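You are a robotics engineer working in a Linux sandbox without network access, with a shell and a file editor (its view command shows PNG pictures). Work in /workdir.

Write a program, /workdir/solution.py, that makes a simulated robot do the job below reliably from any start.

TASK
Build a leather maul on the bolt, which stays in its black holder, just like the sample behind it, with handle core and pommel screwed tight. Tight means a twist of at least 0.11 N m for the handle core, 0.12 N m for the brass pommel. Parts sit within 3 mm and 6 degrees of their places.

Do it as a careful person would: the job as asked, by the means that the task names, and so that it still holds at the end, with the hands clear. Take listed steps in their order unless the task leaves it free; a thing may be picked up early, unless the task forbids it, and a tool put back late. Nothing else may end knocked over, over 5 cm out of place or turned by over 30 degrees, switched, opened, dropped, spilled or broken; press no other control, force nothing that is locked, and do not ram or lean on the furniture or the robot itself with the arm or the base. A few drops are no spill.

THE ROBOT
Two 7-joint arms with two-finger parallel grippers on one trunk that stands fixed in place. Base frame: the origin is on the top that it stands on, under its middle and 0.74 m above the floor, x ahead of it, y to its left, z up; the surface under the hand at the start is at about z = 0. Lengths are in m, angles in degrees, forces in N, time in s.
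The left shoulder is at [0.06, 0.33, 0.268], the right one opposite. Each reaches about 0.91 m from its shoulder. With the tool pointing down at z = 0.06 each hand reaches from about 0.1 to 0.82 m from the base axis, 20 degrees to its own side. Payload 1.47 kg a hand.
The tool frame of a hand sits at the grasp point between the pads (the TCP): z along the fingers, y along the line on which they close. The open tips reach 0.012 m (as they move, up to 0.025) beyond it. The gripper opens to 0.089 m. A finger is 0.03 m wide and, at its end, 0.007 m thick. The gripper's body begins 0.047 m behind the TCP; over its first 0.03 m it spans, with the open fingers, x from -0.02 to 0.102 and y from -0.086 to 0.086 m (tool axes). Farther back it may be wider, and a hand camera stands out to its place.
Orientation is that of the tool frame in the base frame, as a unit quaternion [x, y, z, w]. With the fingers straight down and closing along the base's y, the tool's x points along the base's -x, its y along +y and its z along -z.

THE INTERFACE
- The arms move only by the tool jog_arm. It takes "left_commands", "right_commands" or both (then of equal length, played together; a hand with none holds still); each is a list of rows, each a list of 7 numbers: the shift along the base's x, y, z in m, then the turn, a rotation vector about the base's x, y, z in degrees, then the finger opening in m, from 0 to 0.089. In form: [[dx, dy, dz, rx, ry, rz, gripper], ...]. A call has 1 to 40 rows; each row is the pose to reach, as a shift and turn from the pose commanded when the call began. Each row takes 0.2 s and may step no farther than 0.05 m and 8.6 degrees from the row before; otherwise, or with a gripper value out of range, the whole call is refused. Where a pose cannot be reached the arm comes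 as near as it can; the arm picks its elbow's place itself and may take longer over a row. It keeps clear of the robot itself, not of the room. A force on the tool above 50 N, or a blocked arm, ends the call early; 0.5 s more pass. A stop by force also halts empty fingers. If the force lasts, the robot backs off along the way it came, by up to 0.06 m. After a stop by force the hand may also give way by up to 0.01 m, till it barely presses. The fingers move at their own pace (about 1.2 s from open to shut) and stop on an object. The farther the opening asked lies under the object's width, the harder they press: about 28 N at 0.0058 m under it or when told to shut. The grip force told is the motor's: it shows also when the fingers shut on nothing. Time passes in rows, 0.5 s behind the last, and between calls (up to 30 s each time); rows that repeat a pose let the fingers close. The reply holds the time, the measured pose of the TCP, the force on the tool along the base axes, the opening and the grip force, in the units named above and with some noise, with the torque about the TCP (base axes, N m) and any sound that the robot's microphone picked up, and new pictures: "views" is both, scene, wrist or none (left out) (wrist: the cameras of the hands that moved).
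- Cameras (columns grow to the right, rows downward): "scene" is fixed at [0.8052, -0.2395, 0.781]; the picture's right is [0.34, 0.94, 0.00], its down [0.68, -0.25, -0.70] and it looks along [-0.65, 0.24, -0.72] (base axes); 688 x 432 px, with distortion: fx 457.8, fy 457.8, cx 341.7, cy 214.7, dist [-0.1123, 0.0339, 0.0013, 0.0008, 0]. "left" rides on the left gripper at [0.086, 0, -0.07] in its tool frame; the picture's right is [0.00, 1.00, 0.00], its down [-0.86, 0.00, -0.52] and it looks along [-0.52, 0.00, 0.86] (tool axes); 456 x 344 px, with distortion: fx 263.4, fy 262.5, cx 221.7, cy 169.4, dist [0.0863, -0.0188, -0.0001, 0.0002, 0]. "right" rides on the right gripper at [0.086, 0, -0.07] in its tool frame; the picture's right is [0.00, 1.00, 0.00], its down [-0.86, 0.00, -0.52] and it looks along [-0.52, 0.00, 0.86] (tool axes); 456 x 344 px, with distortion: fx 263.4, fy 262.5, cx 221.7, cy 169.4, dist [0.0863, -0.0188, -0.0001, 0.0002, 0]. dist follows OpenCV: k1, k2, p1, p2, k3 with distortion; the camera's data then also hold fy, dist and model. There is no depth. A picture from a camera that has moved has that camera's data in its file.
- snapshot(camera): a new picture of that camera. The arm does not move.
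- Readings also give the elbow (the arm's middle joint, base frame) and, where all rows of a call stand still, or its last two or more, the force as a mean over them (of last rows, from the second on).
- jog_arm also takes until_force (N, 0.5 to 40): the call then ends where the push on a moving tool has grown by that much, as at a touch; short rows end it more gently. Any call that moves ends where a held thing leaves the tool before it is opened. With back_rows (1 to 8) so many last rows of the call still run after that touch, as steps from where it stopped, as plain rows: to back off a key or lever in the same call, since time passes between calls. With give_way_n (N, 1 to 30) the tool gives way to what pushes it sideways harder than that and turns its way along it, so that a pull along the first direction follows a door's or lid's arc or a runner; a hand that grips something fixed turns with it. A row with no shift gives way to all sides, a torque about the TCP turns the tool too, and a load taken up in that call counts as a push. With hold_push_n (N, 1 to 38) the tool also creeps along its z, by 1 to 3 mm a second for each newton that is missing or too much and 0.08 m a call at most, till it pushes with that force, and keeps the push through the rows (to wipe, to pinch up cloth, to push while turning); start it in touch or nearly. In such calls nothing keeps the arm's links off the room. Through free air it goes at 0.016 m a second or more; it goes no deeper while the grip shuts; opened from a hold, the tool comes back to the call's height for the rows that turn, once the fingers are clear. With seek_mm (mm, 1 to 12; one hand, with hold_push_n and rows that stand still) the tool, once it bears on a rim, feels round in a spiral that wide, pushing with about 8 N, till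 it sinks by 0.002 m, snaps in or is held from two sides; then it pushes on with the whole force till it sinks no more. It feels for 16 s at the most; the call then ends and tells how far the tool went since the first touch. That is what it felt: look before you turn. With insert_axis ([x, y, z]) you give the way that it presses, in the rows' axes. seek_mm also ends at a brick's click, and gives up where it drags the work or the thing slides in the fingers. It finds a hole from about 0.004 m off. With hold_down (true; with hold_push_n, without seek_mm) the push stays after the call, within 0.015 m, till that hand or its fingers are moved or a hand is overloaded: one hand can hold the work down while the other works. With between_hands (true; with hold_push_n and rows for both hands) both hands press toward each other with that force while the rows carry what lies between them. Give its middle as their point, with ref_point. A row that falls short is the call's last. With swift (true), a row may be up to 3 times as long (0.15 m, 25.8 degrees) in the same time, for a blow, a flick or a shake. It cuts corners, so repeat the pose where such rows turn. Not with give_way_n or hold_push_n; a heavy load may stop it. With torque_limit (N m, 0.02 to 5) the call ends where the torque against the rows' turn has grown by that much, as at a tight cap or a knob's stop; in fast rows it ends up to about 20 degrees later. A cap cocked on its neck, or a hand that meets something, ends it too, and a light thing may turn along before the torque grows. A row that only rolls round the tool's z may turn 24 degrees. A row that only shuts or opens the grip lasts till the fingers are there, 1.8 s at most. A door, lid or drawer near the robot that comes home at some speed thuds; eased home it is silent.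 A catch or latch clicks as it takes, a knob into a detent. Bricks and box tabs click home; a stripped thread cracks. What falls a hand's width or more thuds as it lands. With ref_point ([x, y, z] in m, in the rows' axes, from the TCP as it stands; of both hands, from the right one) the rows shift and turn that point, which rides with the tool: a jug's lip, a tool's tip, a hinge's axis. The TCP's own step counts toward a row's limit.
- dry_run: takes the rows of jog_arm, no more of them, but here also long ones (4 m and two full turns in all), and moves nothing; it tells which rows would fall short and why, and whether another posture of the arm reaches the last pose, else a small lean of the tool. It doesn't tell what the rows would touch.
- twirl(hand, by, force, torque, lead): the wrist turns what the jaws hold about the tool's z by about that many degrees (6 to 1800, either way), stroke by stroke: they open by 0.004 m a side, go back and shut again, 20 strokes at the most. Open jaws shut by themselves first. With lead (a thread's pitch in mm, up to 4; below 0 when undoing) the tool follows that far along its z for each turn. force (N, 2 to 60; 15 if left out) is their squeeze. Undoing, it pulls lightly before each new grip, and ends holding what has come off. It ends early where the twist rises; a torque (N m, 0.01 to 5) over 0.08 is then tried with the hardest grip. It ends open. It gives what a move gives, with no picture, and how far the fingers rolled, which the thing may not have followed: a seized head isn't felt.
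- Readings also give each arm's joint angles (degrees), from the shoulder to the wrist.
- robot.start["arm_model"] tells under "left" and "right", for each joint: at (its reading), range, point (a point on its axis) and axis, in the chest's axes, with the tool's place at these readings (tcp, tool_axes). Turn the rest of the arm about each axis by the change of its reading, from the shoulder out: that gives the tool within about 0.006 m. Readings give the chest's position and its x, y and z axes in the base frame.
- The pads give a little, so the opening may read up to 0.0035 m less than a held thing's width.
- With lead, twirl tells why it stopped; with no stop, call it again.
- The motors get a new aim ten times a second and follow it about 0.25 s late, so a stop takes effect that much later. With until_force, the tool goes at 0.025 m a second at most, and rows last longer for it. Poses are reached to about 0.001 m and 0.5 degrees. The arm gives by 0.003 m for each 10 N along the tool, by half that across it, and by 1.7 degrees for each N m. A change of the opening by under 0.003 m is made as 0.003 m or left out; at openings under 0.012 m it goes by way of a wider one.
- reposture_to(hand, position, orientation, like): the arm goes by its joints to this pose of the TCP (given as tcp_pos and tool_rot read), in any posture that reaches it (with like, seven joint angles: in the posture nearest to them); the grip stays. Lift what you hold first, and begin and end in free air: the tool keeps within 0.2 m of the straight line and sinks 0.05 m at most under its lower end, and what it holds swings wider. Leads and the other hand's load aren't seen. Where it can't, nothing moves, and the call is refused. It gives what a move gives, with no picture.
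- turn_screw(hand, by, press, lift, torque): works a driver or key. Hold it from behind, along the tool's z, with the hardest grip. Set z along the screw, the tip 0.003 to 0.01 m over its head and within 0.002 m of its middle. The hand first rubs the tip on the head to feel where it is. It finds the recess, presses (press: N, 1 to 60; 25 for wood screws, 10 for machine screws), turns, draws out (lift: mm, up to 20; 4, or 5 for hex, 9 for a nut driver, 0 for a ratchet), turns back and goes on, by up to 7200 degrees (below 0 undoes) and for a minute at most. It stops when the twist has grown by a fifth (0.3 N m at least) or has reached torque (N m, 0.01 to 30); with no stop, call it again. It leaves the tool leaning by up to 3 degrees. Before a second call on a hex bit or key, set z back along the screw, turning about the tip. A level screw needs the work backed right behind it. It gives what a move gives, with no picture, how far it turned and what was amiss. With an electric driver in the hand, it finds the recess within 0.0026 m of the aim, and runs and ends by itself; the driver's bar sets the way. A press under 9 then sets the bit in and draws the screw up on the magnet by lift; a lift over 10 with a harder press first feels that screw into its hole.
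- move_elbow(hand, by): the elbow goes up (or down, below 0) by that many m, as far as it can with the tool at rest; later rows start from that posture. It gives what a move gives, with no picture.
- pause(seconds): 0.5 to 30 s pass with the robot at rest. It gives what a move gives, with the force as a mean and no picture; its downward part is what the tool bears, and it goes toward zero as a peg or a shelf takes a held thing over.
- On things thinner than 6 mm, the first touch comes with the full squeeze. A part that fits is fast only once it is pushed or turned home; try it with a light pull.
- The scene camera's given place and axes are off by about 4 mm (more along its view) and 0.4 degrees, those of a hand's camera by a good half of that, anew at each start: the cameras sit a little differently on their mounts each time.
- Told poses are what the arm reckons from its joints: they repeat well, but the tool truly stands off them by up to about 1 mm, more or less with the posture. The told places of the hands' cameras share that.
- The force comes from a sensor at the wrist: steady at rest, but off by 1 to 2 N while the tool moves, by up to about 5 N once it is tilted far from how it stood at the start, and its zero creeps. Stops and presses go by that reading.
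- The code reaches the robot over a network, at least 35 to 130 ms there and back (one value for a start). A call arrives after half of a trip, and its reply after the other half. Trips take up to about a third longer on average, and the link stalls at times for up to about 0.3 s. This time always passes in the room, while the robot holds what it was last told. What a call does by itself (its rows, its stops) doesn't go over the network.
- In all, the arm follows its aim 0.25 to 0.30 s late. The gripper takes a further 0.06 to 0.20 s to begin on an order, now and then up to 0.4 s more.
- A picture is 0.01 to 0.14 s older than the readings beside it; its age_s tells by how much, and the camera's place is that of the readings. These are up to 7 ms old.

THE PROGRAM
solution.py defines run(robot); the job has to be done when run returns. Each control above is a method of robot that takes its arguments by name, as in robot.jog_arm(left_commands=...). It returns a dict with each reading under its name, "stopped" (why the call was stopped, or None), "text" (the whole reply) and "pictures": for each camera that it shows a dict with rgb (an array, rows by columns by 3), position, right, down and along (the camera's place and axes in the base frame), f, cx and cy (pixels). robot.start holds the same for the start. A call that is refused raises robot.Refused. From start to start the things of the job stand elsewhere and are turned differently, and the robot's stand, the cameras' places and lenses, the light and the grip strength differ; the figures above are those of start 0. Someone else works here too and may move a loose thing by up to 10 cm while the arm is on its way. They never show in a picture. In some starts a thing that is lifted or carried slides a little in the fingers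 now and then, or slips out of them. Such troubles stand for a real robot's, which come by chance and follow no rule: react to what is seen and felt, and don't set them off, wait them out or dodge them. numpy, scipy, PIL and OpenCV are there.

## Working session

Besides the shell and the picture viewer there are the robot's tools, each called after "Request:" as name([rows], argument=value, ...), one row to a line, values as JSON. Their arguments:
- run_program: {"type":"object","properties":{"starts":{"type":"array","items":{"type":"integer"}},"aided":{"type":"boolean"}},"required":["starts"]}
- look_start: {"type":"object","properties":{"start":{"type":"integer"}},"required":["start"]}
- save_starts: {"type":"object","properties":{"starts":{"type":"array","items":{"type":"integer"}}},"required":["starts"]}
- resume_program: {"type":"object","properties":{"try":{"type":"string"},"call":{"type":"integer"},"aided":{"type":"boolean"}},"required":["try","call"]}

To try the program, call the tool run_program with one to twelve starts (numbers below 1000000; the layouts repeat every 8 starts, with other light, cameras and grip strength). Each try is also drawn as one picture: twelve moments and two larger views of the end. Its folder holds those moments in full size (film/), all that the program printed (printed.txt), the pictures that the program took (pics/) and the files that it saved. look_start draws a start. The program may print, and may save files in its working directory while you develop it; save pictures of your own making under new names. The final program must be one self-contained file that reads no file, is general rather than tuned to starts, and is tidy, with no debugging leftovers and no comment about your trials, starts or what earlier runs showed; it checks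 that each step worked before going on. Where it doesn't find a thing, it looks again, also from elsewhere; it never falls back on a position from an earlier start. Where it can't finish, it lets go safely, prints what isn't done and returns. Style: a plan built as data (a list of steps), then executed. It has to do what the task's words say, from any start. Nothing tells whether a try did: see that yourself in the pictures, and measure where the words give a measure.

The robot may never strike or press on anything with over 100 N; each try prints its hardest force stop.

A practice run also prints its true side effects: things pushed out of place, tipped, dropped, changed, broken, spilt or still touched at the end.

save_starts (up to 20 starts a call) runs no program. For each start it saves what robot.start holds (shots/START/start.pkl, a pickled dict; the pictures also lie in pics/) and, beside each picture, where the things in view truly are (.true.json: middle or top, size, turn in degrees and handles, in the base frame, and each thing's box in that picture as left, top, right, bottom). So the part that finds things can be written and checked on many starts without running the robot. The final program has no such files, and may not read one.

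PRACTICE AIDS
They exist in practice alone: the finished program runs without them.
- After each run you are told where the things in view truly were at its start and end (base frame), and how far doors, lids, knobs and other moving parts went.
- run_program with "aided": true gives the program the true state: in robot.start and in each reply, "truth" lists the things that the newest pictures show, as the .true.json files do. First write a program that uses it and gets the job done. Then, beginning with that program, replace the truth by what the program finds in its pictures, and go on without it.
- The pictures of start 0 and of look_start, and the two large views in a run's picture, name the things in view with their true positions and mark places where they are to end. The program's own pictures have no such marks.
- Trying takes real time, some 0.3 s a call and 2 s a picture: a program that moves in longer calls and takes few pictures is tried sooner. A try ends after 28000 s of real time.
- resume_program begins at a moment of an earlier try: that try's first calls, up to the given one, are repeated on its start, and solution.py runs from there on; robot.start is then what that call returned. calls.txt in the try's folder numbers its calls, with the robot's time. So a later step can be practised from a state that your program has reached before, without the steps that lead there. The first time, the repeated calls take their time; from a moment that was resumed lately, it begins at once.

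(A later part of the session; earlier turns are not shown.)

View /workdir/tmp/a.png

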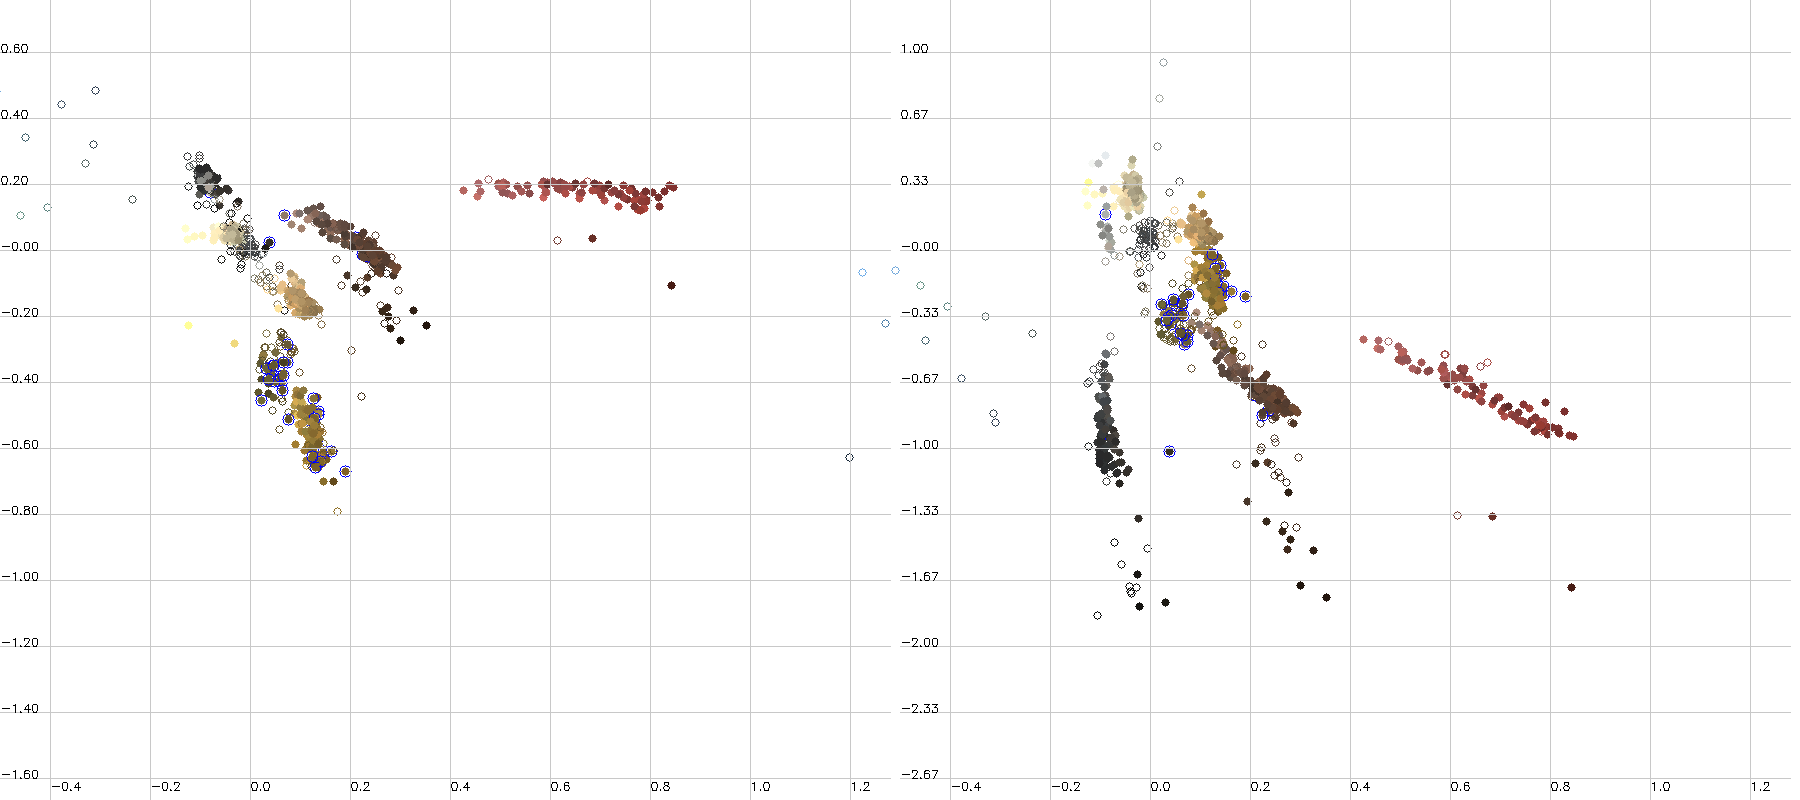

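```bash
cd /workdir; ls; cat src/a_kin.py
```

```text
arm.py
base.py
dev.py
geo.py
kin.py
mont.py
ov.py
pics
runs
shots
solution.py
src
start0
t_col.py
t_col2.py
t_det.py
t_kin.py
t_meas.py
t_v.py
tmp
import heapq
from dataclasses import dataclass, field

import cv2
import numpy as np
from scipy.ndimage import map_coordinates, maximum_filter
from scipy.optimize import least_squares, linear_sum_assignment
from scipy.spatial.transform import Rotation

HANDS = ("right", "left")
UP = np.array([0.0, 0.0, 1.0])


class Failed(Exception):
    """A step could not be done."""


# --------------------------------------------------------------------------------------------
# The arms. Figures are those of the right arm with all joints at zero, from its shoulder;
# the left arm is its mirror image.
# --------------------------------------------------------------------------------------------

SHOULDER = np.array([0.06, -0.33, 0.268])
MIRROR = {"right": np.array([1.0, 1.0, 1.0]), "left": np.array([1.0, -1.0, 1.0])}
ELBOW = np.array([0.0525, 0.0, 0.293])
WRIST = np.array([-0.025, 0.0, 0.6355])
TCP = np.array([-0.101, 0.0, 0.8825])
JOINT_POINTS = (np.zeros(3), np.zeros(3), np.zeros(3), ELBOW, WRIST, WRIST, TCP)
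TOOL_FLIP = np.array([-1.0, -1.0, 1.0])
JOINT_LOW = np.array([-165.0, -105.0, -165.0, 30.0, -150.0, -80.0, -160.0])
JOINT_HIGH = np.array([165.0, 105.0, 165.0, 174.0, 150.0, 150.0, 160.0])
PARKED = np.array([95.0, 0.0, -125.0, 90.0, 0.0, 90.0, 0.0])
PALM_DEPTH = 0.047
FULL_OPENING = 0.089

LINK_CAPSULES = (
    (1, (0, 0, -0.20), (0, 0, -0.11), 0.047),
    (1, (0, 0, -0.08), (0, -0.003, 0), 0.050),
    (2, (0, 0.03, 0), (0, 0.085, 0), 0.052),
    (2, (0, 0.088, 0.03), (0, 0.085, 0.10), 0.044),
    (2, (0, 0.05, 0.12), (0, 0, 0.14), 0.048),
    (3, (0, 0, 0.18), (0.0525, 0.02, 0.293), 0.052),
    (4, (0.0525, -0.02, 0.293), (0.0525, -0.07, 0.293), 0.050),
    (4, (0.01, -0.065, 0.31), (-0.025, -0.05, 0.35), 0.046),
    (4, (-0.025, 0, 0.37), (-0.025, 0, 0.49), 0.043),
    (5, (-0.025, -0.03, 0.53), (-0.025, -0.065, 0.57), 0.034),
    (5, (-0.025, -0.06, 0.60), (-0.025, -0.055, 0.6355), 0.038),
    (6, (-0.025, -0.025, 0.6355), (-0.025, 0.008, 0.6355), 0.045),
    (6, (-0.06, 0, 0.625), (-0.095, 0, 0.62), 0.044),
    (6, (-0.101, 0, 0.645), (-0.101, 0, 0.7325), 0.040),
)


def beads(start, end, radius, spacing=0.035):
    """Spheres (x, y, z, radius) along a line."""
    count = int(np.ceil(np.linalg.norm(np.subtract(end, start)) / spacing)) + 1
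    return np.column_stack([np.linspace(start, end, count), np.full(count, radius)])


LINK_SPHERES = np.vstack([beads(*capsule[1:]) for capsule in LINK_CAPSULES])
LINK_OF_SPHERE = np.concatenate([[c[0]] * len(beads(*c[1:])) for c in LINK_CAPSULES])


def unit(v):
    return v / np.maximum(np.linalg.norm(v, axis=-1, keepdims=True), 1e-12)


def dot(a, b):
    return np.sum(a * b, axis=-1)


def wrap(degrees):
    return (degrees + 180.0) % 360.0 - 180.0


def turn(axis, degrees):
    """Rotation matrices about the y or z axis, for any array of angles."""
    c, s = np.cos(np.radians(degrees)), np.sin(np.radians(degrees))
    o, i = np.zeros_like(c), np.ones_like(c)
    cells = {"y": [c, o, s, o, i, o, -s, o, c], "z": [c, -s, o, s, c, o, o, o, i]}[axis]
    return np.stack(cells, axis=-1).reshape(np.shape(c) + (3, 3))


def tool_axes(yaw, tilt=0.0):
    """Fingers down, the camera on the side of `yaw`; a tilt leans the hand away from it."""
    return turn("z", yaw) @ np.diag([1.0, -1.0, -1.0]) @ turn("y", tilt)


def link_frames(joints):
    """Rotation and shift of each link of the right arm, for an array of postures."""
    rot = np.broadcast_to(np.eye(3), (len(joints), 3, 3))
    pos = np.broadcast_to(SHOULDER, (len(joints), 3))
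    frames = []
    for i, point in enumerate(JOINT_POINTS):
        turned = rot @ turn("zy"[i % 2], joints[:, i])
        rot, pos = turned, pos + (rot - turned) @ point
        frames.append((rot, pos))
    return frames


def forward(hand, joints):
    """Places and axes of the tool for an array of postures."""
    rot, pos = link_frames(np.atleast_2d(joints))[-1]
    mirror = MIRROR[hand]
    return (rot @ TCP + pos) * mirror, rot * TOOL_FLIP * np.outer(mirror, mirror)


def inverse(hand, pos, axes, swing, flipped):
    """Postures that reach the poses, or NaN. `swing` sets the wrist round the tool's axis."""
    mirror = MIRROR[hand]
    rot7 = axes * np.outer(mirror, mirror) * TOOL_FLIP
    z6 = rot7[..., 2]
    reach = pos * mirror - SHOULDER
    inward = unit(dot(reach, z6)[..., None] * z6 - reach)
    angle = np.radians(swing)[..., None]
    x6 = np.cos(angle) * inward + np.sin(angle) * np.cross(z6, inward)
    y6 = np.cross(z6, x6)
    q7 = np.arctan2(dot(rot7[..., 0], y6), dot(rot7[..., 0], x6))
    wrist = reach + (WRIST - TCP)[0] * x6 + (WRIST - TCP)[2] * z6
    fore = WRIST - ELBOW
    with np.errstate(invalid="ignore", divide="ignore"):
        bend = np.arccos((dot(wrist, wrist) - ELBOW @ ELBOW - fore @ fore)
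                         / (2 * np.linalg.norm(ELBOW) * np.linalg.norm(fore)))
        q4 = bend + np.arctan2(ELBOW[0], ELBOW[2]) - np.arctan2(fore[0], fore[2])
        rot4 = turn("y", np.degrees(q4))
        local = ELBOW + rot4 @ fore
        slope = np.arctan2(local[..., 0], local[..., 2])
        line = unit(wrist)
        across = unit(y6 - dot(y6, line)[..., None] * line)
        share = (-dot(y6, line) / dot(y6, across) / np.tan(q4 - slope))[..., None]
        outward = share * across + np.sqrt(1 - share ** 2) * np.cross(across, line)
    rot3 = np.stack([outward, np.cross(line, outward), line], axis=-1) @ turn("y", -np.degrees(slope))
    sign = np.where(flipped, -1.0, 1.0)
    q1 = np.arctan2(sign * rot3[..., 1, 2], sign * rot3[..., 0, 2])
    q2 = sign * np.arccos(np.clip(rot3[..., 2, 2], -1, 1))
    q3 = np.arctan2(sign * rot3[..., 2, 1], -sign * rot3[..., 2, 0])
    rest = np.swapaxes(rot3 @ rot4, -1, -2) @ np.stack(np.broadcast_arrays(x6, y6, z6), axis=-1)
    q5 = np.arctan2(-rest[..., 0, 1], rest[..., 1, 1])
    q6 = np.arctan2(-rest[..., 2, 0], rest[..., 2, 2])
    return np.degrees(np.stack(np.broadcast_arrays(q1, q2, q3, q4, q5, q6, q7), axis=-1))


def in_range(joints):
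    return np.all((joints >= JOINT_LOW) & (joints <= JOINT_HIGH), axis=-1)


def tip_reach(opening):
    """How far the finger tips stand out beyond the TCP; they swing on 55 mm links."""
    return np.sqrt(0.055 ** 2 - (opening / 2 - 0.009) ** 2) - 0.030


def hand_spheres(opening):
    """The gripper as spheres in the tool frame."""
    tip, pad = tip_reach(opening), opening / 2
    half = [(x, pad + 0.0035, tip - 0.004, 0.004) for x in (-0.0115, 0.0, 0.0115)]
    half += [(x, pad + 0.005, tip - 0.016, 0.007) for x in (-0.009, 0.009)]
    half += [(x, pad + 0.007, tip - 0.032, 0.009) for x in (-0.008, 0.008)]
    half += [(0, pad + 0.013, tip - 0.046, 0.015), (0, pad + 0.024, tip - 0.060, 0.013),
             (0, 0.046 + 0.32 * opening, -0.04 - 0.33 * opening, 0.013),
             (0, 0.032, -0.067, 0.022), (0, 0.023, -0.095, 0.030), (0, 0.012, -0.130, 0.038),
             (0, 0.044, -0.168, 0.015)]
    middle = [(0, 0, -0.067, 0.022), (-0.041, 0, -0.100, 0.025), (-0.041, 0, -0.125, 0.025),
              (0.087, 0, -0.072, 0.022), (0.055, 0, -0.100, 0.012)]
    half = np.array(half)
    return np.vstack([half, half * [1, -1, 1, 1], middle])


def arm_spheres(hand, joints, tool_spheres):
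    """Centres (posture, sphere, 3) and radii of the links' spheres, then of the tool's."""
    frames = link_frames(joints)
    centres = [LINK_SPHERES[LINK_OF_SPHERE == i + 1, :3] @ np.swapaxes(rot, 1, 2) + pos[:, None]
               for i, (rot, pos) in enumerate(frames[:6])]
    rot, pos = frames[6]
    on_tool = tool_spheres[:, :3] * MIRROR[hand] * TOOL_FLIP + TCP
    centres.append(on_tool @ np.swapaxes(rot, 1, 2) + pos[:, None])
    radii = np.concatenate([LINK_SPHERES[:, 3], tool_spheres[:, 3]])
    return np.concatenate(centres, axis=1) * MIRROR[hand], radii


# --------------------------------------------------------------------------------------------
# Free space and paths through it
# --------------------------------------------------------------------------------------------

WALL_X = -0.175
TRUNK_SPHERES = np.vstack([beads((0, 0, 0.10), (-0.14, 0, 0.85), 0.020, 0.025),
                           beads((-0.07, 0.008, 0.092), (0.048, 0.008, 0.092), 0.022, 0.02),
                           beads((-0.07, -0.008, 0.092), (0.048, -0.008, 0.092), 0.022, 0.02)])
TRUNK_PILLARS = [(0, 0, 0.050, 0.047), (0, 0, 0.042, 0.085),
                 (0.06, 0.33, 0.064, 0.012), (0.06, -0.33, 0.064, 0.012)]
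NEIGHBOURS = ((0.42, 0.07), (0.55, 0.33))   # beyond this |y|, other work stands this high


def sphere_gaps(centres, radii, others, other_radii):
    squares = (dot(centres, centres)[..., None] + dot(others, others)[..., None, :]
               - 2 * centres @ np.swapaxes(others, -1, -2))
    return np.sqrt(np.maximum(squares, 0)) - radii[:, None] - other_radii


def pillar_gaps(centres, radii, pillars):
    """Gaps to upright cylinders (x, y, radius, top) that stand on the bench."""
    aside = np.hypot(centres[..., 0, None] - pillars[:, 0],
                     centres[..., 1, None] - pillars[:, 1]) - pillars[:, 2]
    above = centres[..., 2, None] - pillars[:, 3]
    outside = np.hypot(np.maximum(aside, 0), np.maximum(above, 0))
    return outside + np.minimum(np.maximum(aside, above), 0) - radii[:, None]


class Space:
    """What one arm has to keep clear of, given the other arm's posture."""

    def __init__(self, hand, other_joints, pillars):
        self.hand = hand
        other = HANDS[1 - HANDS.index(hand)]
        centres, radii = arm_spheres(other, other_joints[None], hand_spheres(FULL_OPENING))
        self.spheres = np.vstack([TRUNK_SPHERES, np.column_stack([centres[0], radii])])
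        self.pillars = np.array(TRUNK_PILLARS + list(pillars), float)

    def clearance(self, joints, tool_spheres, bench=True):
        """The least gap at each posture. The links are known less exactly than the hand."""
        centres, radii = arm_spheres(self.hand, np.atleast_2d(joints), tool_spheres)
        link = np.concatenate([LINK_OF_SPHERE, np.full(len(tool_spheres), 7)])
        radii = radii + np.where(link < 7, 0.004, 0.0)
        own, outer, moving = link <= 2, link >= 5, link >= 2
        c, r = centres[:, moving], radii[moving]
        gaps = [sphere_gaps(c, r, self.spheres[:, :3], self.spheres[:, 3]).min(axis=(1, 2)),
                sphere_gaps(centres[:, outer], radii[outer], centres[:, own], radii[own]).min(axis=(1, 2)),
                pillar_gaps(centres[:, outer], radii[outer], self.pillars).min(axis=(1, 2)),
                (c[..., 0] - r - WALL_X).min(axis=1)]
        for beyond, height in NEIGHBOURS:
            gaps.append((np.maximum(beyond - np.abs(c[..., 1]), c[..., 2] - height) - r).min(axis=1))
        solid = np.ones(len(r), bool) if bench else r > 0.01
        gaps.append((c[:, solid, 2] - r[solid]).min(axis=1))
        return np.min(gaps, axis=0)


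def stopovers(hand, start, goal, rng, count):
    """Postures with the fingers down that a path may pass through."""
    ends, _ = forward(hand, np.array([start, goal]))
    pos = rng.uniform((0.16, -0.36, 0.07), (0.48, 0.36, 0.40), (count, 3))
    near = ends[rng.integers(0, 2, count)] + rng.uniform((0, -0.06, 0), (0.16, 0.06, 0.25), (count, 3))
    pos = np.where(rng.random((count, 1)) < 0.5, near, pos)
    joints = inverse(hand, pos, tool_axes(np.zeros(count)), rng.uniform(-30, 30, count),
                     rng.random(count) < 0.5)
    share = np.clip(rng.uniform(-0.5, 1.5, count), 0, 1)
    joints[:, 6] = start[6] + share * (goal[6] - start[6])
    return joints[in_range(joints)]


def find_path(space, start, goal, tool_spheres, rng, margin=0.025):
    """Postures from start to goal between which the joints can move straight, or None."""
    ends = np.array([start, goal])
    end_pos, _ = forward(space.hand, ends)
    end_gap = space.clearance(ends, tool_spheres)
    end_gap = np.minimum(0.7 * end_gap, end_gap - 0.002)

    def clear(joints):
        pos, _ = forward(space.hand, joints)
        away = np.linalg.norm(pos[:, None] - end_pos, axis=2)
        need = np.minimum(margin, (end_gap + 0.1 * away).min(axis=1))
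        return space.clearance(joints, tool_spheres) >= need

    def line_clear(a, b):
        line = np.linspace(a, b, int(np.abs(b - a).max() / 1.5) + 3)
        return clear(line[::6]).all() and clear(line).all()

    if line_clear(start, goal):
        return [goal]
    for count in (200, 600):
        nodes = stopovers(space.hand, start, goal, rng, count)
        nodes = np.vstack([ends, nodes[clear(nodes)]])
        heights = forward(space.hand, nodes)[0][:, 2]
        cost = np.linalg.norm((nodes[:, None] - nodes) * [1, 1, 0.7, 1, 0.5, 0.5, 0.2], axis=2)
        cost += 10 + 50 * heights
        queue, came_from = [(0.0, 0.0, 0, 0)], {}
        for _ in range(4 * count):
            if not queue:
                break
            _, spent, node, parent = heapq.heappop(queue)
            if node in came_from or (node and not line_clear(nodes[parent], nodes[node])):
                continue
            came_from[node] = parent
            if node == 1:
                path = []
                while node:
                    path.insert(0, nodes[node])
                    node = came_from[node]
                return path
            for i in set(range(len(nodes))) - set(came_from):
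                ahead = 0.0 if i == 1 else 1.5 * cost[i, 1]
                heapq.heappush(queue, (spent + cost[node, i] + ahead, spent + cost[node, i], i, node))
    return None
```

```bash
cd /workdir; cat src/b_vis.py; cat src/x_survey.py; cat dev.py; cat geo.py; cat mont.py; cat base.py
```

```text
# --------------------------------------------------------------------------------------------
# The parts
# --------------------------------------------------------------------------------------------

@dataclass(frozen=True)
class Shape:
    """A turned part: (radius, height) from its foot up, its bore, and a rod on top."""
    profile: tuple
    bore: float = 0.0
    rod: tuple = None

    @property
    def radius(self):
        return max(r for r, _ in self.profile)

    @property
    def height(self):
        return self.profile[-1][1]


def ring(foot, top, height, bore):
    return Shape(((foot / 2, 0.0), (top / 2, height)), bore / 2)


DISCS = {f"{size} mm rawhide disc": ring(size / 1000, (size - 4) / 1000, 0.014, 0.011)
         for size in (58, 54, 50, 46, 42)}
WASHER = ring(0.032, 0.032, 0.010, 0.015)
LEATHERS = ("black", "brown", "red", "tan")
PLATE, SPACER, CORE, POMMEL = "brass plate", "steel spacer", "handle core", "brass pommel"
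SHAPES = {
    PLATE: ring(0.048, 0.048, 0.008, 0.0115),
    SPACER: ring(0.038, 0.038, 0.008, 0.0115),
    CORE: Shape(((0.018, 0.0), (0.018, 0.006), (0.016, 0.014)), rod=(0.007, 0.118)),
    POMMEL: Shape(((0.017, 0.0), (0.017, 0.011), (0.0145, 0.015), (0.009, 0.0185), (0.002, 0.020))),
    **DISCS, **{f"{colour} washer": WASHER for colour in LEATHERS},
}


# --------------------------------------------------------------------------------------------
# Seeing
# --------------------------------------------------------------------------------------------

class View:
    """A hand camera's picture. `mount` corrects its told place and axes (camera axes)."""

    def __init__(self, picture, opening, mount):
        self.rgb = np.asarray(picture["rgb"], np.float32)
        self.focal = np.array([picture["f"], picture.get("fy", picture["f"])])
        self.centre = np.array([picture["cx"], picture["cy"]])
        self.dist = np.asarray(picture.get("dist", np.zeros(5)), float)
        self.told_pos = np.asarray(picture["position"], float)
        self.told_axes = np.column_stack([picture[k] for k in ("right", "down", "along")])
        self.remount(np.zeros(6))
        self.free = self.mask_fingers(opening)
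        self.remount(mount)

    def remount(self, mount):
        self.pos = self.told_pos + self.told_axes @ mount[:3]
        self.axes = self.told_axes @ Rotation.from_rotvec(mount[3:]).as_matrix()

    def mask_fingers(self, opening):
        axes = self.axes @ CAMERA_AXES.T
        tcp = self.pos - axes @ CAMERA_PLACE
        tip, pad = tip_reach(opening), opening / 2
        free = np.ones(self.rgb.shape[:2], np.uint8)
        for side in (-1, 1):
            corners = np.array([(x, side * y, z) for x in (-0.017, 0.017) for y, z in (
                (pad - 0.002, tip + 0.002), (pad + 0.010, tip + 0.002),
                (pad - 0.002, -0.045), (pad + 0.030, -0.045))])
            pixels = self.project(tcp + corners @ axes.T)
            cv2.fillConvexPoly(free, cv2.convexHull(np.round(pixels).astype(np.int32)), 0)
        free[[0, 1, -2, -1]] = free[:, [0, 1, -2, -1]] = 0
        return free.astype(np.float32)

    def project(self, points):
        local = (points - self.pos) @ self.axes
        depth = np.maximum(local[..., 2], 1e-4)
        x, y = np.clip(local[..., 0] / depth, -1.6, 1.6), np.clip(local[..., 1] / depth, -1.6, 1.6)
        k1, k2, p1, p2, k3 = self.dist
        rr = x * x + y * y
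        gain = 1 + rr * (k1 + rr * (k2 + rr * k3))
        bent = np.stack([x * gain + 2 * p1 * x * y + p2 * (rr + 2 * x * x),
                         y * gain + 2 * p2 * x * y + p1 * (rr + 2 * y * y)], axis=-1)
        return bent * self.focal + self.centre

    def at(self, pixels):
        """Colours at the pixels, and whether they are in sight."""
        grid = pixels.reshape(-1, pixels.shape[-2], 2).astype(np.float32)
        colours = cv2.remap(self.rgb, grid, None, cv2.INTER_CUBIC, borderMode=cv2.BORDER_REPLICATE)
        seen = cv2.remap(self.free, grid, None, cv2.INTER_NEAREST) > 0.5
        return colours.reshape(pixels.shape[:-1] + (3,)), seen.reshape(pixels.shape[:-1])

    def sample(self, points):
        return self.at(self.project(points))

    def colour(self, points):
        """The median colour over the points, or None if most are hidden."""
        colours, seen = self.sample(points)
        return np.maximum(np.median(colours[seen], axis=0), 1.0) if seen.mean() > 0.25 else None


CAMERA_PLACE = np.array([0.086, 0.0, -0.070])
CAMERA_AXES = np.array([[0.0, -0.8555, -0.5178], [1.0, 0.0, 0.0], [0.0, -0.5178, 0.8555]])
BENCH = ((-0.10, 0.56), (-0.42, 0.43))
GRID = 0.001


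def bench_grid(height, step=GRID, area=BENCH):
    x, y = np.meshgrid(np.arange(*area[0], step), np.arange(*area[1], step), indexing="ij")
    return np.stack([x, y, np.full_like(x, height)], axis=-1)


def round_about(count):
    angles = (np.arange(count) + 0.5) * 2 * np.pi / count
    return np.column_stack([np.cos(angles), np.sin(angles), np.zeros(count)])


def circles(foot, radii, height, count=32):
    return foot + height * UP + np.multiply.outer(radii, round_about(count))


def outline(view, shape, foot):
    """Points on the edges that the shape shows from the camera, and a step outward at each."""
    rim = round_about(48)
    (foot_r, _), (top_r, height) = shape.profile[0], shape.profile[-1]
    if shape.bore:
        wall = rim * height + UP * (foot_r - top_r)
        near = rim[dot(unit(wall), unit(view.pos - foot - rim * foot_r)) > 0.15]
        edges = [(rim, top_r, height), (near, foot_r, 0.0), (rim[::2], shape.bore, height)]
        return (np.vstack([foot + out * r + UP * z for out, r, z in edges]),
                np.vstack([out for out, _, _ in edges]))
    skin = np.vstack([foot + round_about(96) * r + UP * z for r, z in shape.profile])
    sight = unit(foot + UP * height / 2 - view.pos)
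    aside = unit(np.cross(sight, UP))
    outward = rim[:, :1] * aside + rim[:, 1:2] * np.cross(aside, sight)
    rays = skin - view.pos
    points = skin[np.argmax(rays / (rays @ sight)[:, None] @ outward.T, axis=0)]
    if shape.rod:
        rod_r, rod_top = shape.rod
        keep = (np.abs((points - foot) @ aside) > rod_r + 0.002) | (rim[:, 1] < 0)
        rod_points, rod_outward = rod_outline(view, foot, rod_r, height + 0.02, rod_top - 0.008)
        return np.vstack([points[keep], rod_points]), np.vstack([outward[keep], rod_outward])
    return points, outward


def rod_outline(view, foot, radius, low, high, count=16):
    aside = unit(np.cross(foot - view.pos, UP))
    outward = np.repeat([aside, -aside], count, axis=0)
    return foot + np.tile(np.linspace(low, high, count), 2)[:, None] * UP + outward * radius, outward


def edge_offsets(view, points, outward, reach):
    """How far (pixels) the picture's edges lie from the points, along which normals, how clear."""
    pixels = view.project(points)
    along = view.project(points + 1e-4 * np.cross(outward, points - view.pos)) - pixels
    flat = np.abs(outward[:, 2]) < 1e-9
    round_rim = view.project(points + 1e-4 * np.cross(outward, UP)) - pixels
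    on_rim = flat & (np.abs(dot(outward, unit(points - view.pos))) > 0.03)
    along = unit(np.where(on_rim[:, None], round_rim, along))
    normals = along[:, ::-1] * [1, -1]
    normals *= np.sign(dot(normals, view.project(points + 1e-4 * outward) - pixels) + 1e-12)[:, None]
    steps = np.arange(-reach - 1, reach + 1.01, 0.25)
    lines = pixels[:, None] + steps[:, None] * normals[:, None]
    colours, seen = view.at(lines + np.multiply.outer([-0.7, 0, 0.7], along)[:, :, None])
    colours = np.sqrt(np.maximum(colours.mean(axis=0), 0) + 10)
    slope = np.linalg.norm(colours[:, 6:] - colours[:, :-6], axis=2)
    steps = steps[3:-3]
    best = np.argmax((slope * np.exp(-0.5 * (steps / (1.2 * reach)) ** 2))[:, 1:-1], axis=1) + 1
    before, peak, after = (slope[np.arange(len(best)), best + i] for i in (-1, 0, 1))
    curve = np.minimum(before - 2 * peak + after, -1e-6)
    offsets = steps[best] + 0.25 * np.clip(0.5 * (before - after) / curve, -1.5, 1.5)
    return offsets, normals, peak ** 2 / (peak ** 2 + 0.6 ** 2), seen.all(axis=(0, 2))


@dataclass
class Fit:
    foot: np.ndarray
    score: float
    seen: float
    swell: float


def fit_outline(views, edges, foot, reaches=(3, 2, 1.5, 1.5), ways=np.eye(3)[:2]):
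    """Shift an outline, edges(view, foot), along `ways` until it lies on the pictures' edges."""
    foot, swell = np.array(foot, float), 0.0
    for reach in reaches:
        rows, offsets, weights, in_sight = [], [], [], []
        for view in views:
            points, outward = edges(view, foot)
            offset, normals, clear, seen = edge_offsets(view, points, outward, reach)
            pixels = view.project(points)
            rows.append(np.column_stack([dot(view.project(points + 1e-4 * way) - pixels, normals) * 10
                                         for way in (*ways, outward)]))
            offsets.append(offset)
            weights.append(clear * seen)
            in_sight.append(seen)
        rows, offsets, weights, in_sight = map(np.concatenate, (rows, offsets, weights, in_sight))
        damping = np.diag([0.02] * len(ways) + [0.5])
        step = np.zeros(len(ways) + 1)
        for spread in (reach, reach / 2, 0.5, 0.4):
            weighted = rows.T * (weights / (1 + ((offsets - rows @ step) / spread) ** 2))
            step = np.linalg.solve(weighted @ rows + damping, weighted @ offsets)
        foot, swell = foot + step[:-1] @ ways / 1000, step[-1] / 1000
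    misfit = offsets - rows[:, :-1] @ step[:-1]
    score = np.sum(weights * np.exp(-0.5 * (misfit / 0.7) ** 2)) / max(in_sight.sum(), 1)
    return Fit(foot, score, in_sight.mean(), swell)


def fit_shape(views, shape, foot, **options):
    return fit_outline(views, lambda view, at: outline(view, shape, at), foot, **options)


def round_things(view, area=BENCH):
    """Places (x, y) on the bench where the picture shows something round, and its radius."""
    grid = bench_grid(0.010, area=area)
    top_view, seen = view.sample(grid)
    seen &= np.linalg.norm(grid - view.pos, axis=2) < 2.4 * view.pos[2]
    top_view = cv2.GaussianBlur(np.sqrt(np.maximum(top_view, 0) + 10), None, 1.0)
    dx, dy = np.gradient(top_view, axis=(0, 1))
    power = np.sum(dx * dx + dy * dy, axis=2) + 0.15 ** 2
    even = (np.sum(dx * dx - dy * dy, axis=2) / power * seen).astype(np.float32)
    odd = (np.sum(2 * dx * dy, axis=2) / power * seen).astype(np.float32)
    radii = np.array([16, 19, 21, 23, 25, 27])
    x, y = np.mgrid[-31:32, -31:32]
    responses = []
    for radius in radii:
        band = np.exp(-0.5 * (np.hypot(x, y) - radius) ** 2)
        kernel = band / band.sum() * np.exp(2j * np.arctan2(y, x))
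        responses.append(cv2.filter2D(even, -1, kernel.real) + cv2.filter2D(odd, -1, kernel.imag))
    best = np.max(responses, axis=0)
    peaks = (best == maximum_filter(best, 21)) & (best > 0.45) & seen
    return zip(grid[peaks][:, :2], radii[np.argmax(responses, axis=0)[peaks]] * GRID, best[peaks])

import pickle
_f=open("dbg.txt","w")
def print(*a): _f.write(" ".join(map(str,a))+"\n"); _f.flush()
class Rig:
    def __init__(s,robot):
        s.robot=robot; s.last=robot.start; s.log=[]; s.rng=np.random.default_rng(0)
        s.pillars=[(0.035,0.135,0.06,0.28),(0.23,0,0.5,0.14)]
    def joints(s,h): return np.array(s.last[h+'_joint angles'])
    def space(s,h): return Space(h,s.joints(HANDS[1-HANDS.index(h)]),s.pillars)
    def travel(s,h,goal,maxstep=40):
        q=s.joints(h)
        path=find_path(s.space(h),q,goal,hand_spheres(.089),s.rng)
        for w in path:
            n=int(np.ceil((np.abs(w-q)*[1,1,1,1,1,1,.4]).max()/maxstep))
            for m in np.linspace(q,w,n+1)[1:]:
                p,R=forward(h,m); t=s.last['time_s']; q0=s.joints(h)
                s.last=s.robot.reposture_to(hand=h,position=p[0].tolist(),orientation=Rotation.from_matrix(R[0]).as_quat().tolist(),like=m.tolist())
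                print(h,len(path),'dq %.0f dt %.1f'%(abs(m-q0).max(),s.last['time_s']-t),np.round(m),np.round(s.joints(h)-m,1),np.round((s.last[h+'_tcp_pos']-p[0])*1000,1),s.last['stopped'])
            q=w
    def pose_q(s,h,pos,yaw,tilt=0.):
        sw,fl=np.meshgrid(np.arange(-40,41,5.),[False,True]); sw=sw.ravel();fl=fl.ravel()
        q=inverse(h,np.array(pos),tool_axes(float(yaw),float(tilt)),sw,fl); ok=in_range(q); q=q[ok];sw=sw[ok]
        c=s.space(h).clearance(q,hand_spheres(.089))
        cost=-3000*np.minimum(c,.04)+abs(sw)+0.2*np.abs(q-s.joints(h))[:,:6].sum(1)
        i=cost.argmin(); print('  clearance',round(c[i],3),sw[i]); assert c[i]>0.01
        return q[i]
    def look(s,h,tag):
        o=s.robot.snapshot(camera=h); s.log.append((h,tag,o)); s.last={**s.last,**o}
def run(robot):
    r=Rig(robot)
    try:
        r.travel('left',PARKED)
        for h,m in (('right',-1),('left',1)):
            for k,(pos,yaw,tilt) in enumerate([((0.44,0.2*m,0.27),0,0),((0.28,0.17*m,0.24),0,0),((0.2,0.2*-m,0.26),0,0),((0.24,0.13,0.27),0,-25)]):
                try: q=r.pose_q(h,pos,yaw,tilt)
                except Exception as e: print('skip',k); continue
                r.travel(h,q); r.look(h,k)
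            q=r.pose_q(h,(0.26,0,0.20),0)
            for k,d in enumerate((-80,0,80)):
                r.travel(h,q+[0,0,0,0,0,0,d]); r.look(h,10+k)
            r.travel(h,PARKED)
            if h=='right': r.look('scene',20)
        print(r.last['text'])
    finally:
        pickle.dump(r.log,open('log.pkl','wb'))
import pickle,glob,json,time,sys
for f in ('a_kin','b_vis'): exec(open(f'src/{f}.py').read())
np.set_printoptions(precision=3,suppress=True,linewidth=170)
RUN={s:(f'runs/006_start{s}' if s!=5 else 'runs/005_start5') for s in range(8)}
def views(s):
    return [(h,t,View(o['pictures'][h],.089,np.zeros(6))) for h,t,o in pickle.load(open(RUN[s]+'/log.pkl','rb')) if h!='scene']
def truth(s):
    T={}
    for k in (s%8,s%8+8):
      for c in ('scene','left','right'):
        for t in json.load(open(f'shots/{k}/pics/000_{c}.true.json'))['things']: T[tuple(t['centre'][:2])]=t
    return T
def show(v,sc=2): return cv2.resize(v.rgb.astype(np.uint8)[:,:,::-1],None,fx=sc,fy=sc,interpolation=cv2.INTER_CUBIC)
def dots(im,v,P,sc=2,col=(0,0,255)):
    for p in (v.project(np.atleast_2d(P))+.5)*sc-.5: cv2.circle(im,(int(p[0]*8),int(p[1]*8)),4,col,-1,cv2.LINE_AA,3)
import numpy as np, cv2, json
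def load(path):
    d=json.load(open(path[:-4]+'.json')); d={k:(np.array(v,float) if isinstance(v,list) else v) for k,v in d.items()}
    d['rgb']=cv2.imread(path)[:,:,::-1].copy(); return d
def proj(p,P):
    P=np.asarray(P,float)-p['position']
    z=P@p['along']; x=P@p['right']/z; y=P@p['down']/z
    k1,k2,p1,p2,k3=p['dist']; r=x*x+y*y; g=1+k1*r+k2*r*r+k3*r**3
    return np.stack([p['cx']+p['f']*(x*g+2*p1*x*y+p2*(r+2*x*x)),p['cy']+p['fy']*(y*g+p1*(r+2*y*y)+2*p2*x*y)],-1)
def ray(p,uv):
    K=np.array([[p['f'],0,p['cx']],[0,p['fy'],p['cy']],[0,0,1]])
    n=cv2.undistortPoints(np.array(uv,float).reshape(-1,1,2),K,p['dist']).reshape(-1,2)
    d=n[:,:1]*p['right']+n[:,1:]*p['down']+p['along']
    return (d/np.linalg.norm(d,axis=1)[:,None]).squeeze()
def atz(p,uv,z):
    d=ray(p,uv); return p['position']+d*((z-p['position'][2])/d[...,2])[...,None]
def tri(obs):
    A=np.zeros((3,3));b=np.zeros(3)
    for p,uv in obs:
        d=ray(p,uv);M=np.eye(3)-np.outer(d,d);A+=M;b+=M@p['position']
    X=np.linalg.solve(A,b)
    return X,[np.round(proj(p,X)-uv,1) for p,uv in obs]
def plane(p,o,u,v,nu,nv,res):
    a,b=np.meshgrid(np.arange(nu)*res,np.arange(nv)*res)
    P=np.array(o)+a[...,None]*np.array(u)+b[...,None]*np.array(v)
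    uv=proj(p,P).astype(np.float32)
    return cv2.remap(p['rgb'],uv[...,0],uv[...,1],cv2.INTER_CUBIC)
def side(p,xy,z0,z1,w=0.04,res=0.00025):
    d=np.array([*xy,0])-p['position']; d[2]=0; d/=np.linalg.norm(d); u=np.array([d[1],-d[0],0])
    im=plane(p,np.array([*xy,z1])-u*w,u,[0,0,-1],int(2*w/res),int((z1-z0)/res),res)[:,:,::-1].copy()
    for z in np.arange(np.ceil(z0*100)/100,z1,0.01):
        y=int(round((z1-z)/res)); cv2.line(im,(0,y),(25,y),(255,0,0),1); cv2.putText(im,'%d'%round(z*1000),(26,y+4),0,0.4,(255,0,0),1)
    for a in np.arange(-w,w,0.01):
        x=int(round((a+w)/res)); cv2.line(im,(x,0),(x,im.shape[0]),(0,255,0),1) if abs(a)<1e-6 else cv2.line(im,(x,0),(x,15),(255,0,0),1)
    return im
import cv2,sys,numpy as np
def mont(files,out,cols=3,scale=1.5,label=True):
    ims=[]
    for f in files:
        i=cv2.imread(f) if isinstance(f,str) else f
        i=cv2.resize(i,None,fx=scale,fy=scale,interpolation=cv2.INTER_CUBIC)
        if label and isinstance(f,str): cv2.putText(i,f.split('/')[-1],(3,14),0,0.5,(0,255,255),1)
        ims.append(i)
    h=max(i.shape[0] for i in ims); w=max(i.shape[1] for i in ims)
    rows=(len(ims)+cols-1)//cols
    M=np.zeros((rows*h,cols*w,3),np.uint8)
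    for k,i in enumerate(ims):
        M[k//cols*h:k//cols*h+i.shape[0],k%cols*w:k%cols*w+i.shape[1]]=i
    cv2.imwrite(out,M)
if __name__=='__main__':
    mont(sys.argv[4:],sys.argv[1],int(sys.argv[2]),float(sys.argv[3]))
import numpy as np, pickle
from scipy.spatial.transform import Rotation as Rot

def down(yaw, tilt=0):
    return Rot.from_euler('z', yaw, degrees=True)*Rot.from_euler('x',180,degrees=True)*Rot.from_euler('y',tilt,degrees=True)

class R:
    def __init__(s, robot):
        s.r=robot; s.last=robot.start; s.log=[]
        s.yaw={'left':180.,'right':180.}; s.tilt={'left':0.,'right':0.}; s.g={'left':0.089,'right':0.089}
        s.cmd={h:s.pose(h) for h in ('left','right')}
    def pose(s,h):
        return np.array(s.last[h+'_tcp_pos']), Rot.from_quat(s.last[h+'_tool_rot'])
    def rows(s,h,p,yaw,tilt,g,step=0.03,hold=1):
        p0,R0=s.cmd[h]; y0=s.yaw[h]; t0=s.tilt[h]
        n=int(max(1,np.ceil(np.linalg.norm(p-p0)/step),np.ceil((abs(yaw-y0)+abs(tilt-t0))/7.5)))
        rows=[]
        for i in range(1,n+1):
            f=i/n
            rv=(down(y0+(yaw-y0)*f,t0+(tilt-t0)*f)*R0.inv()).as_rotvec(degrees=True)
            rows.append([*((np.array(p)-p0)*f),*rv,g])
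        rows+= [rows[-1]]*hold
        return [[float(v) for v in r] for r in rows]
    def go(s,h,p,yaw=None,tilt=0,g=None,views='wrist',step=0.03,hold=1,**kw):
        yaw=s.yaw[h] if yaw is None else yaw
        g=s.g[h] if g is None else g
        s.last=s.r.jog_arm(**{h+'_commands':s.rows(h,p,yaw,tilt,g,step,hold)},views=views,**kw)
        s.yaw[h]=yaw; s.tilt[h]=tilt; s.g[h]=g
        s.cmd[h]=(np.array(p,float),down(yaw,tilt))
        if s.last['stopped'] or np.linalg.norm(s.pose(h)[0]-p)>0.004: s.cmd[h]=s.pose(h); print(s.last['text'].split('\n')[0:2], s.last['text'].split('\n')[-3:])
        s.log.append(s.last)
        o=s.last
        print(len(s.log),h,np.round(p,4),yaw,tilt,g,'->',o[h+'_tcp_pos'],o[h+'_joint angles'],'F',o[h+'_wrist_force'],'gap',o[h+'_finger_gap'],o['stopped'],o['time_s'])
        return s.last
    def dry(s,h,p,yaw,tilt=0,g=0.05):
        o=s.r.dry_run(**{h+'_commands':s.rows(h,p,yaw,tilt,g,hold=0)})
        print('dry',h,p,yaw,tilt,g,{k:v for k,v in o.items() if k not in('pictures',)})
```

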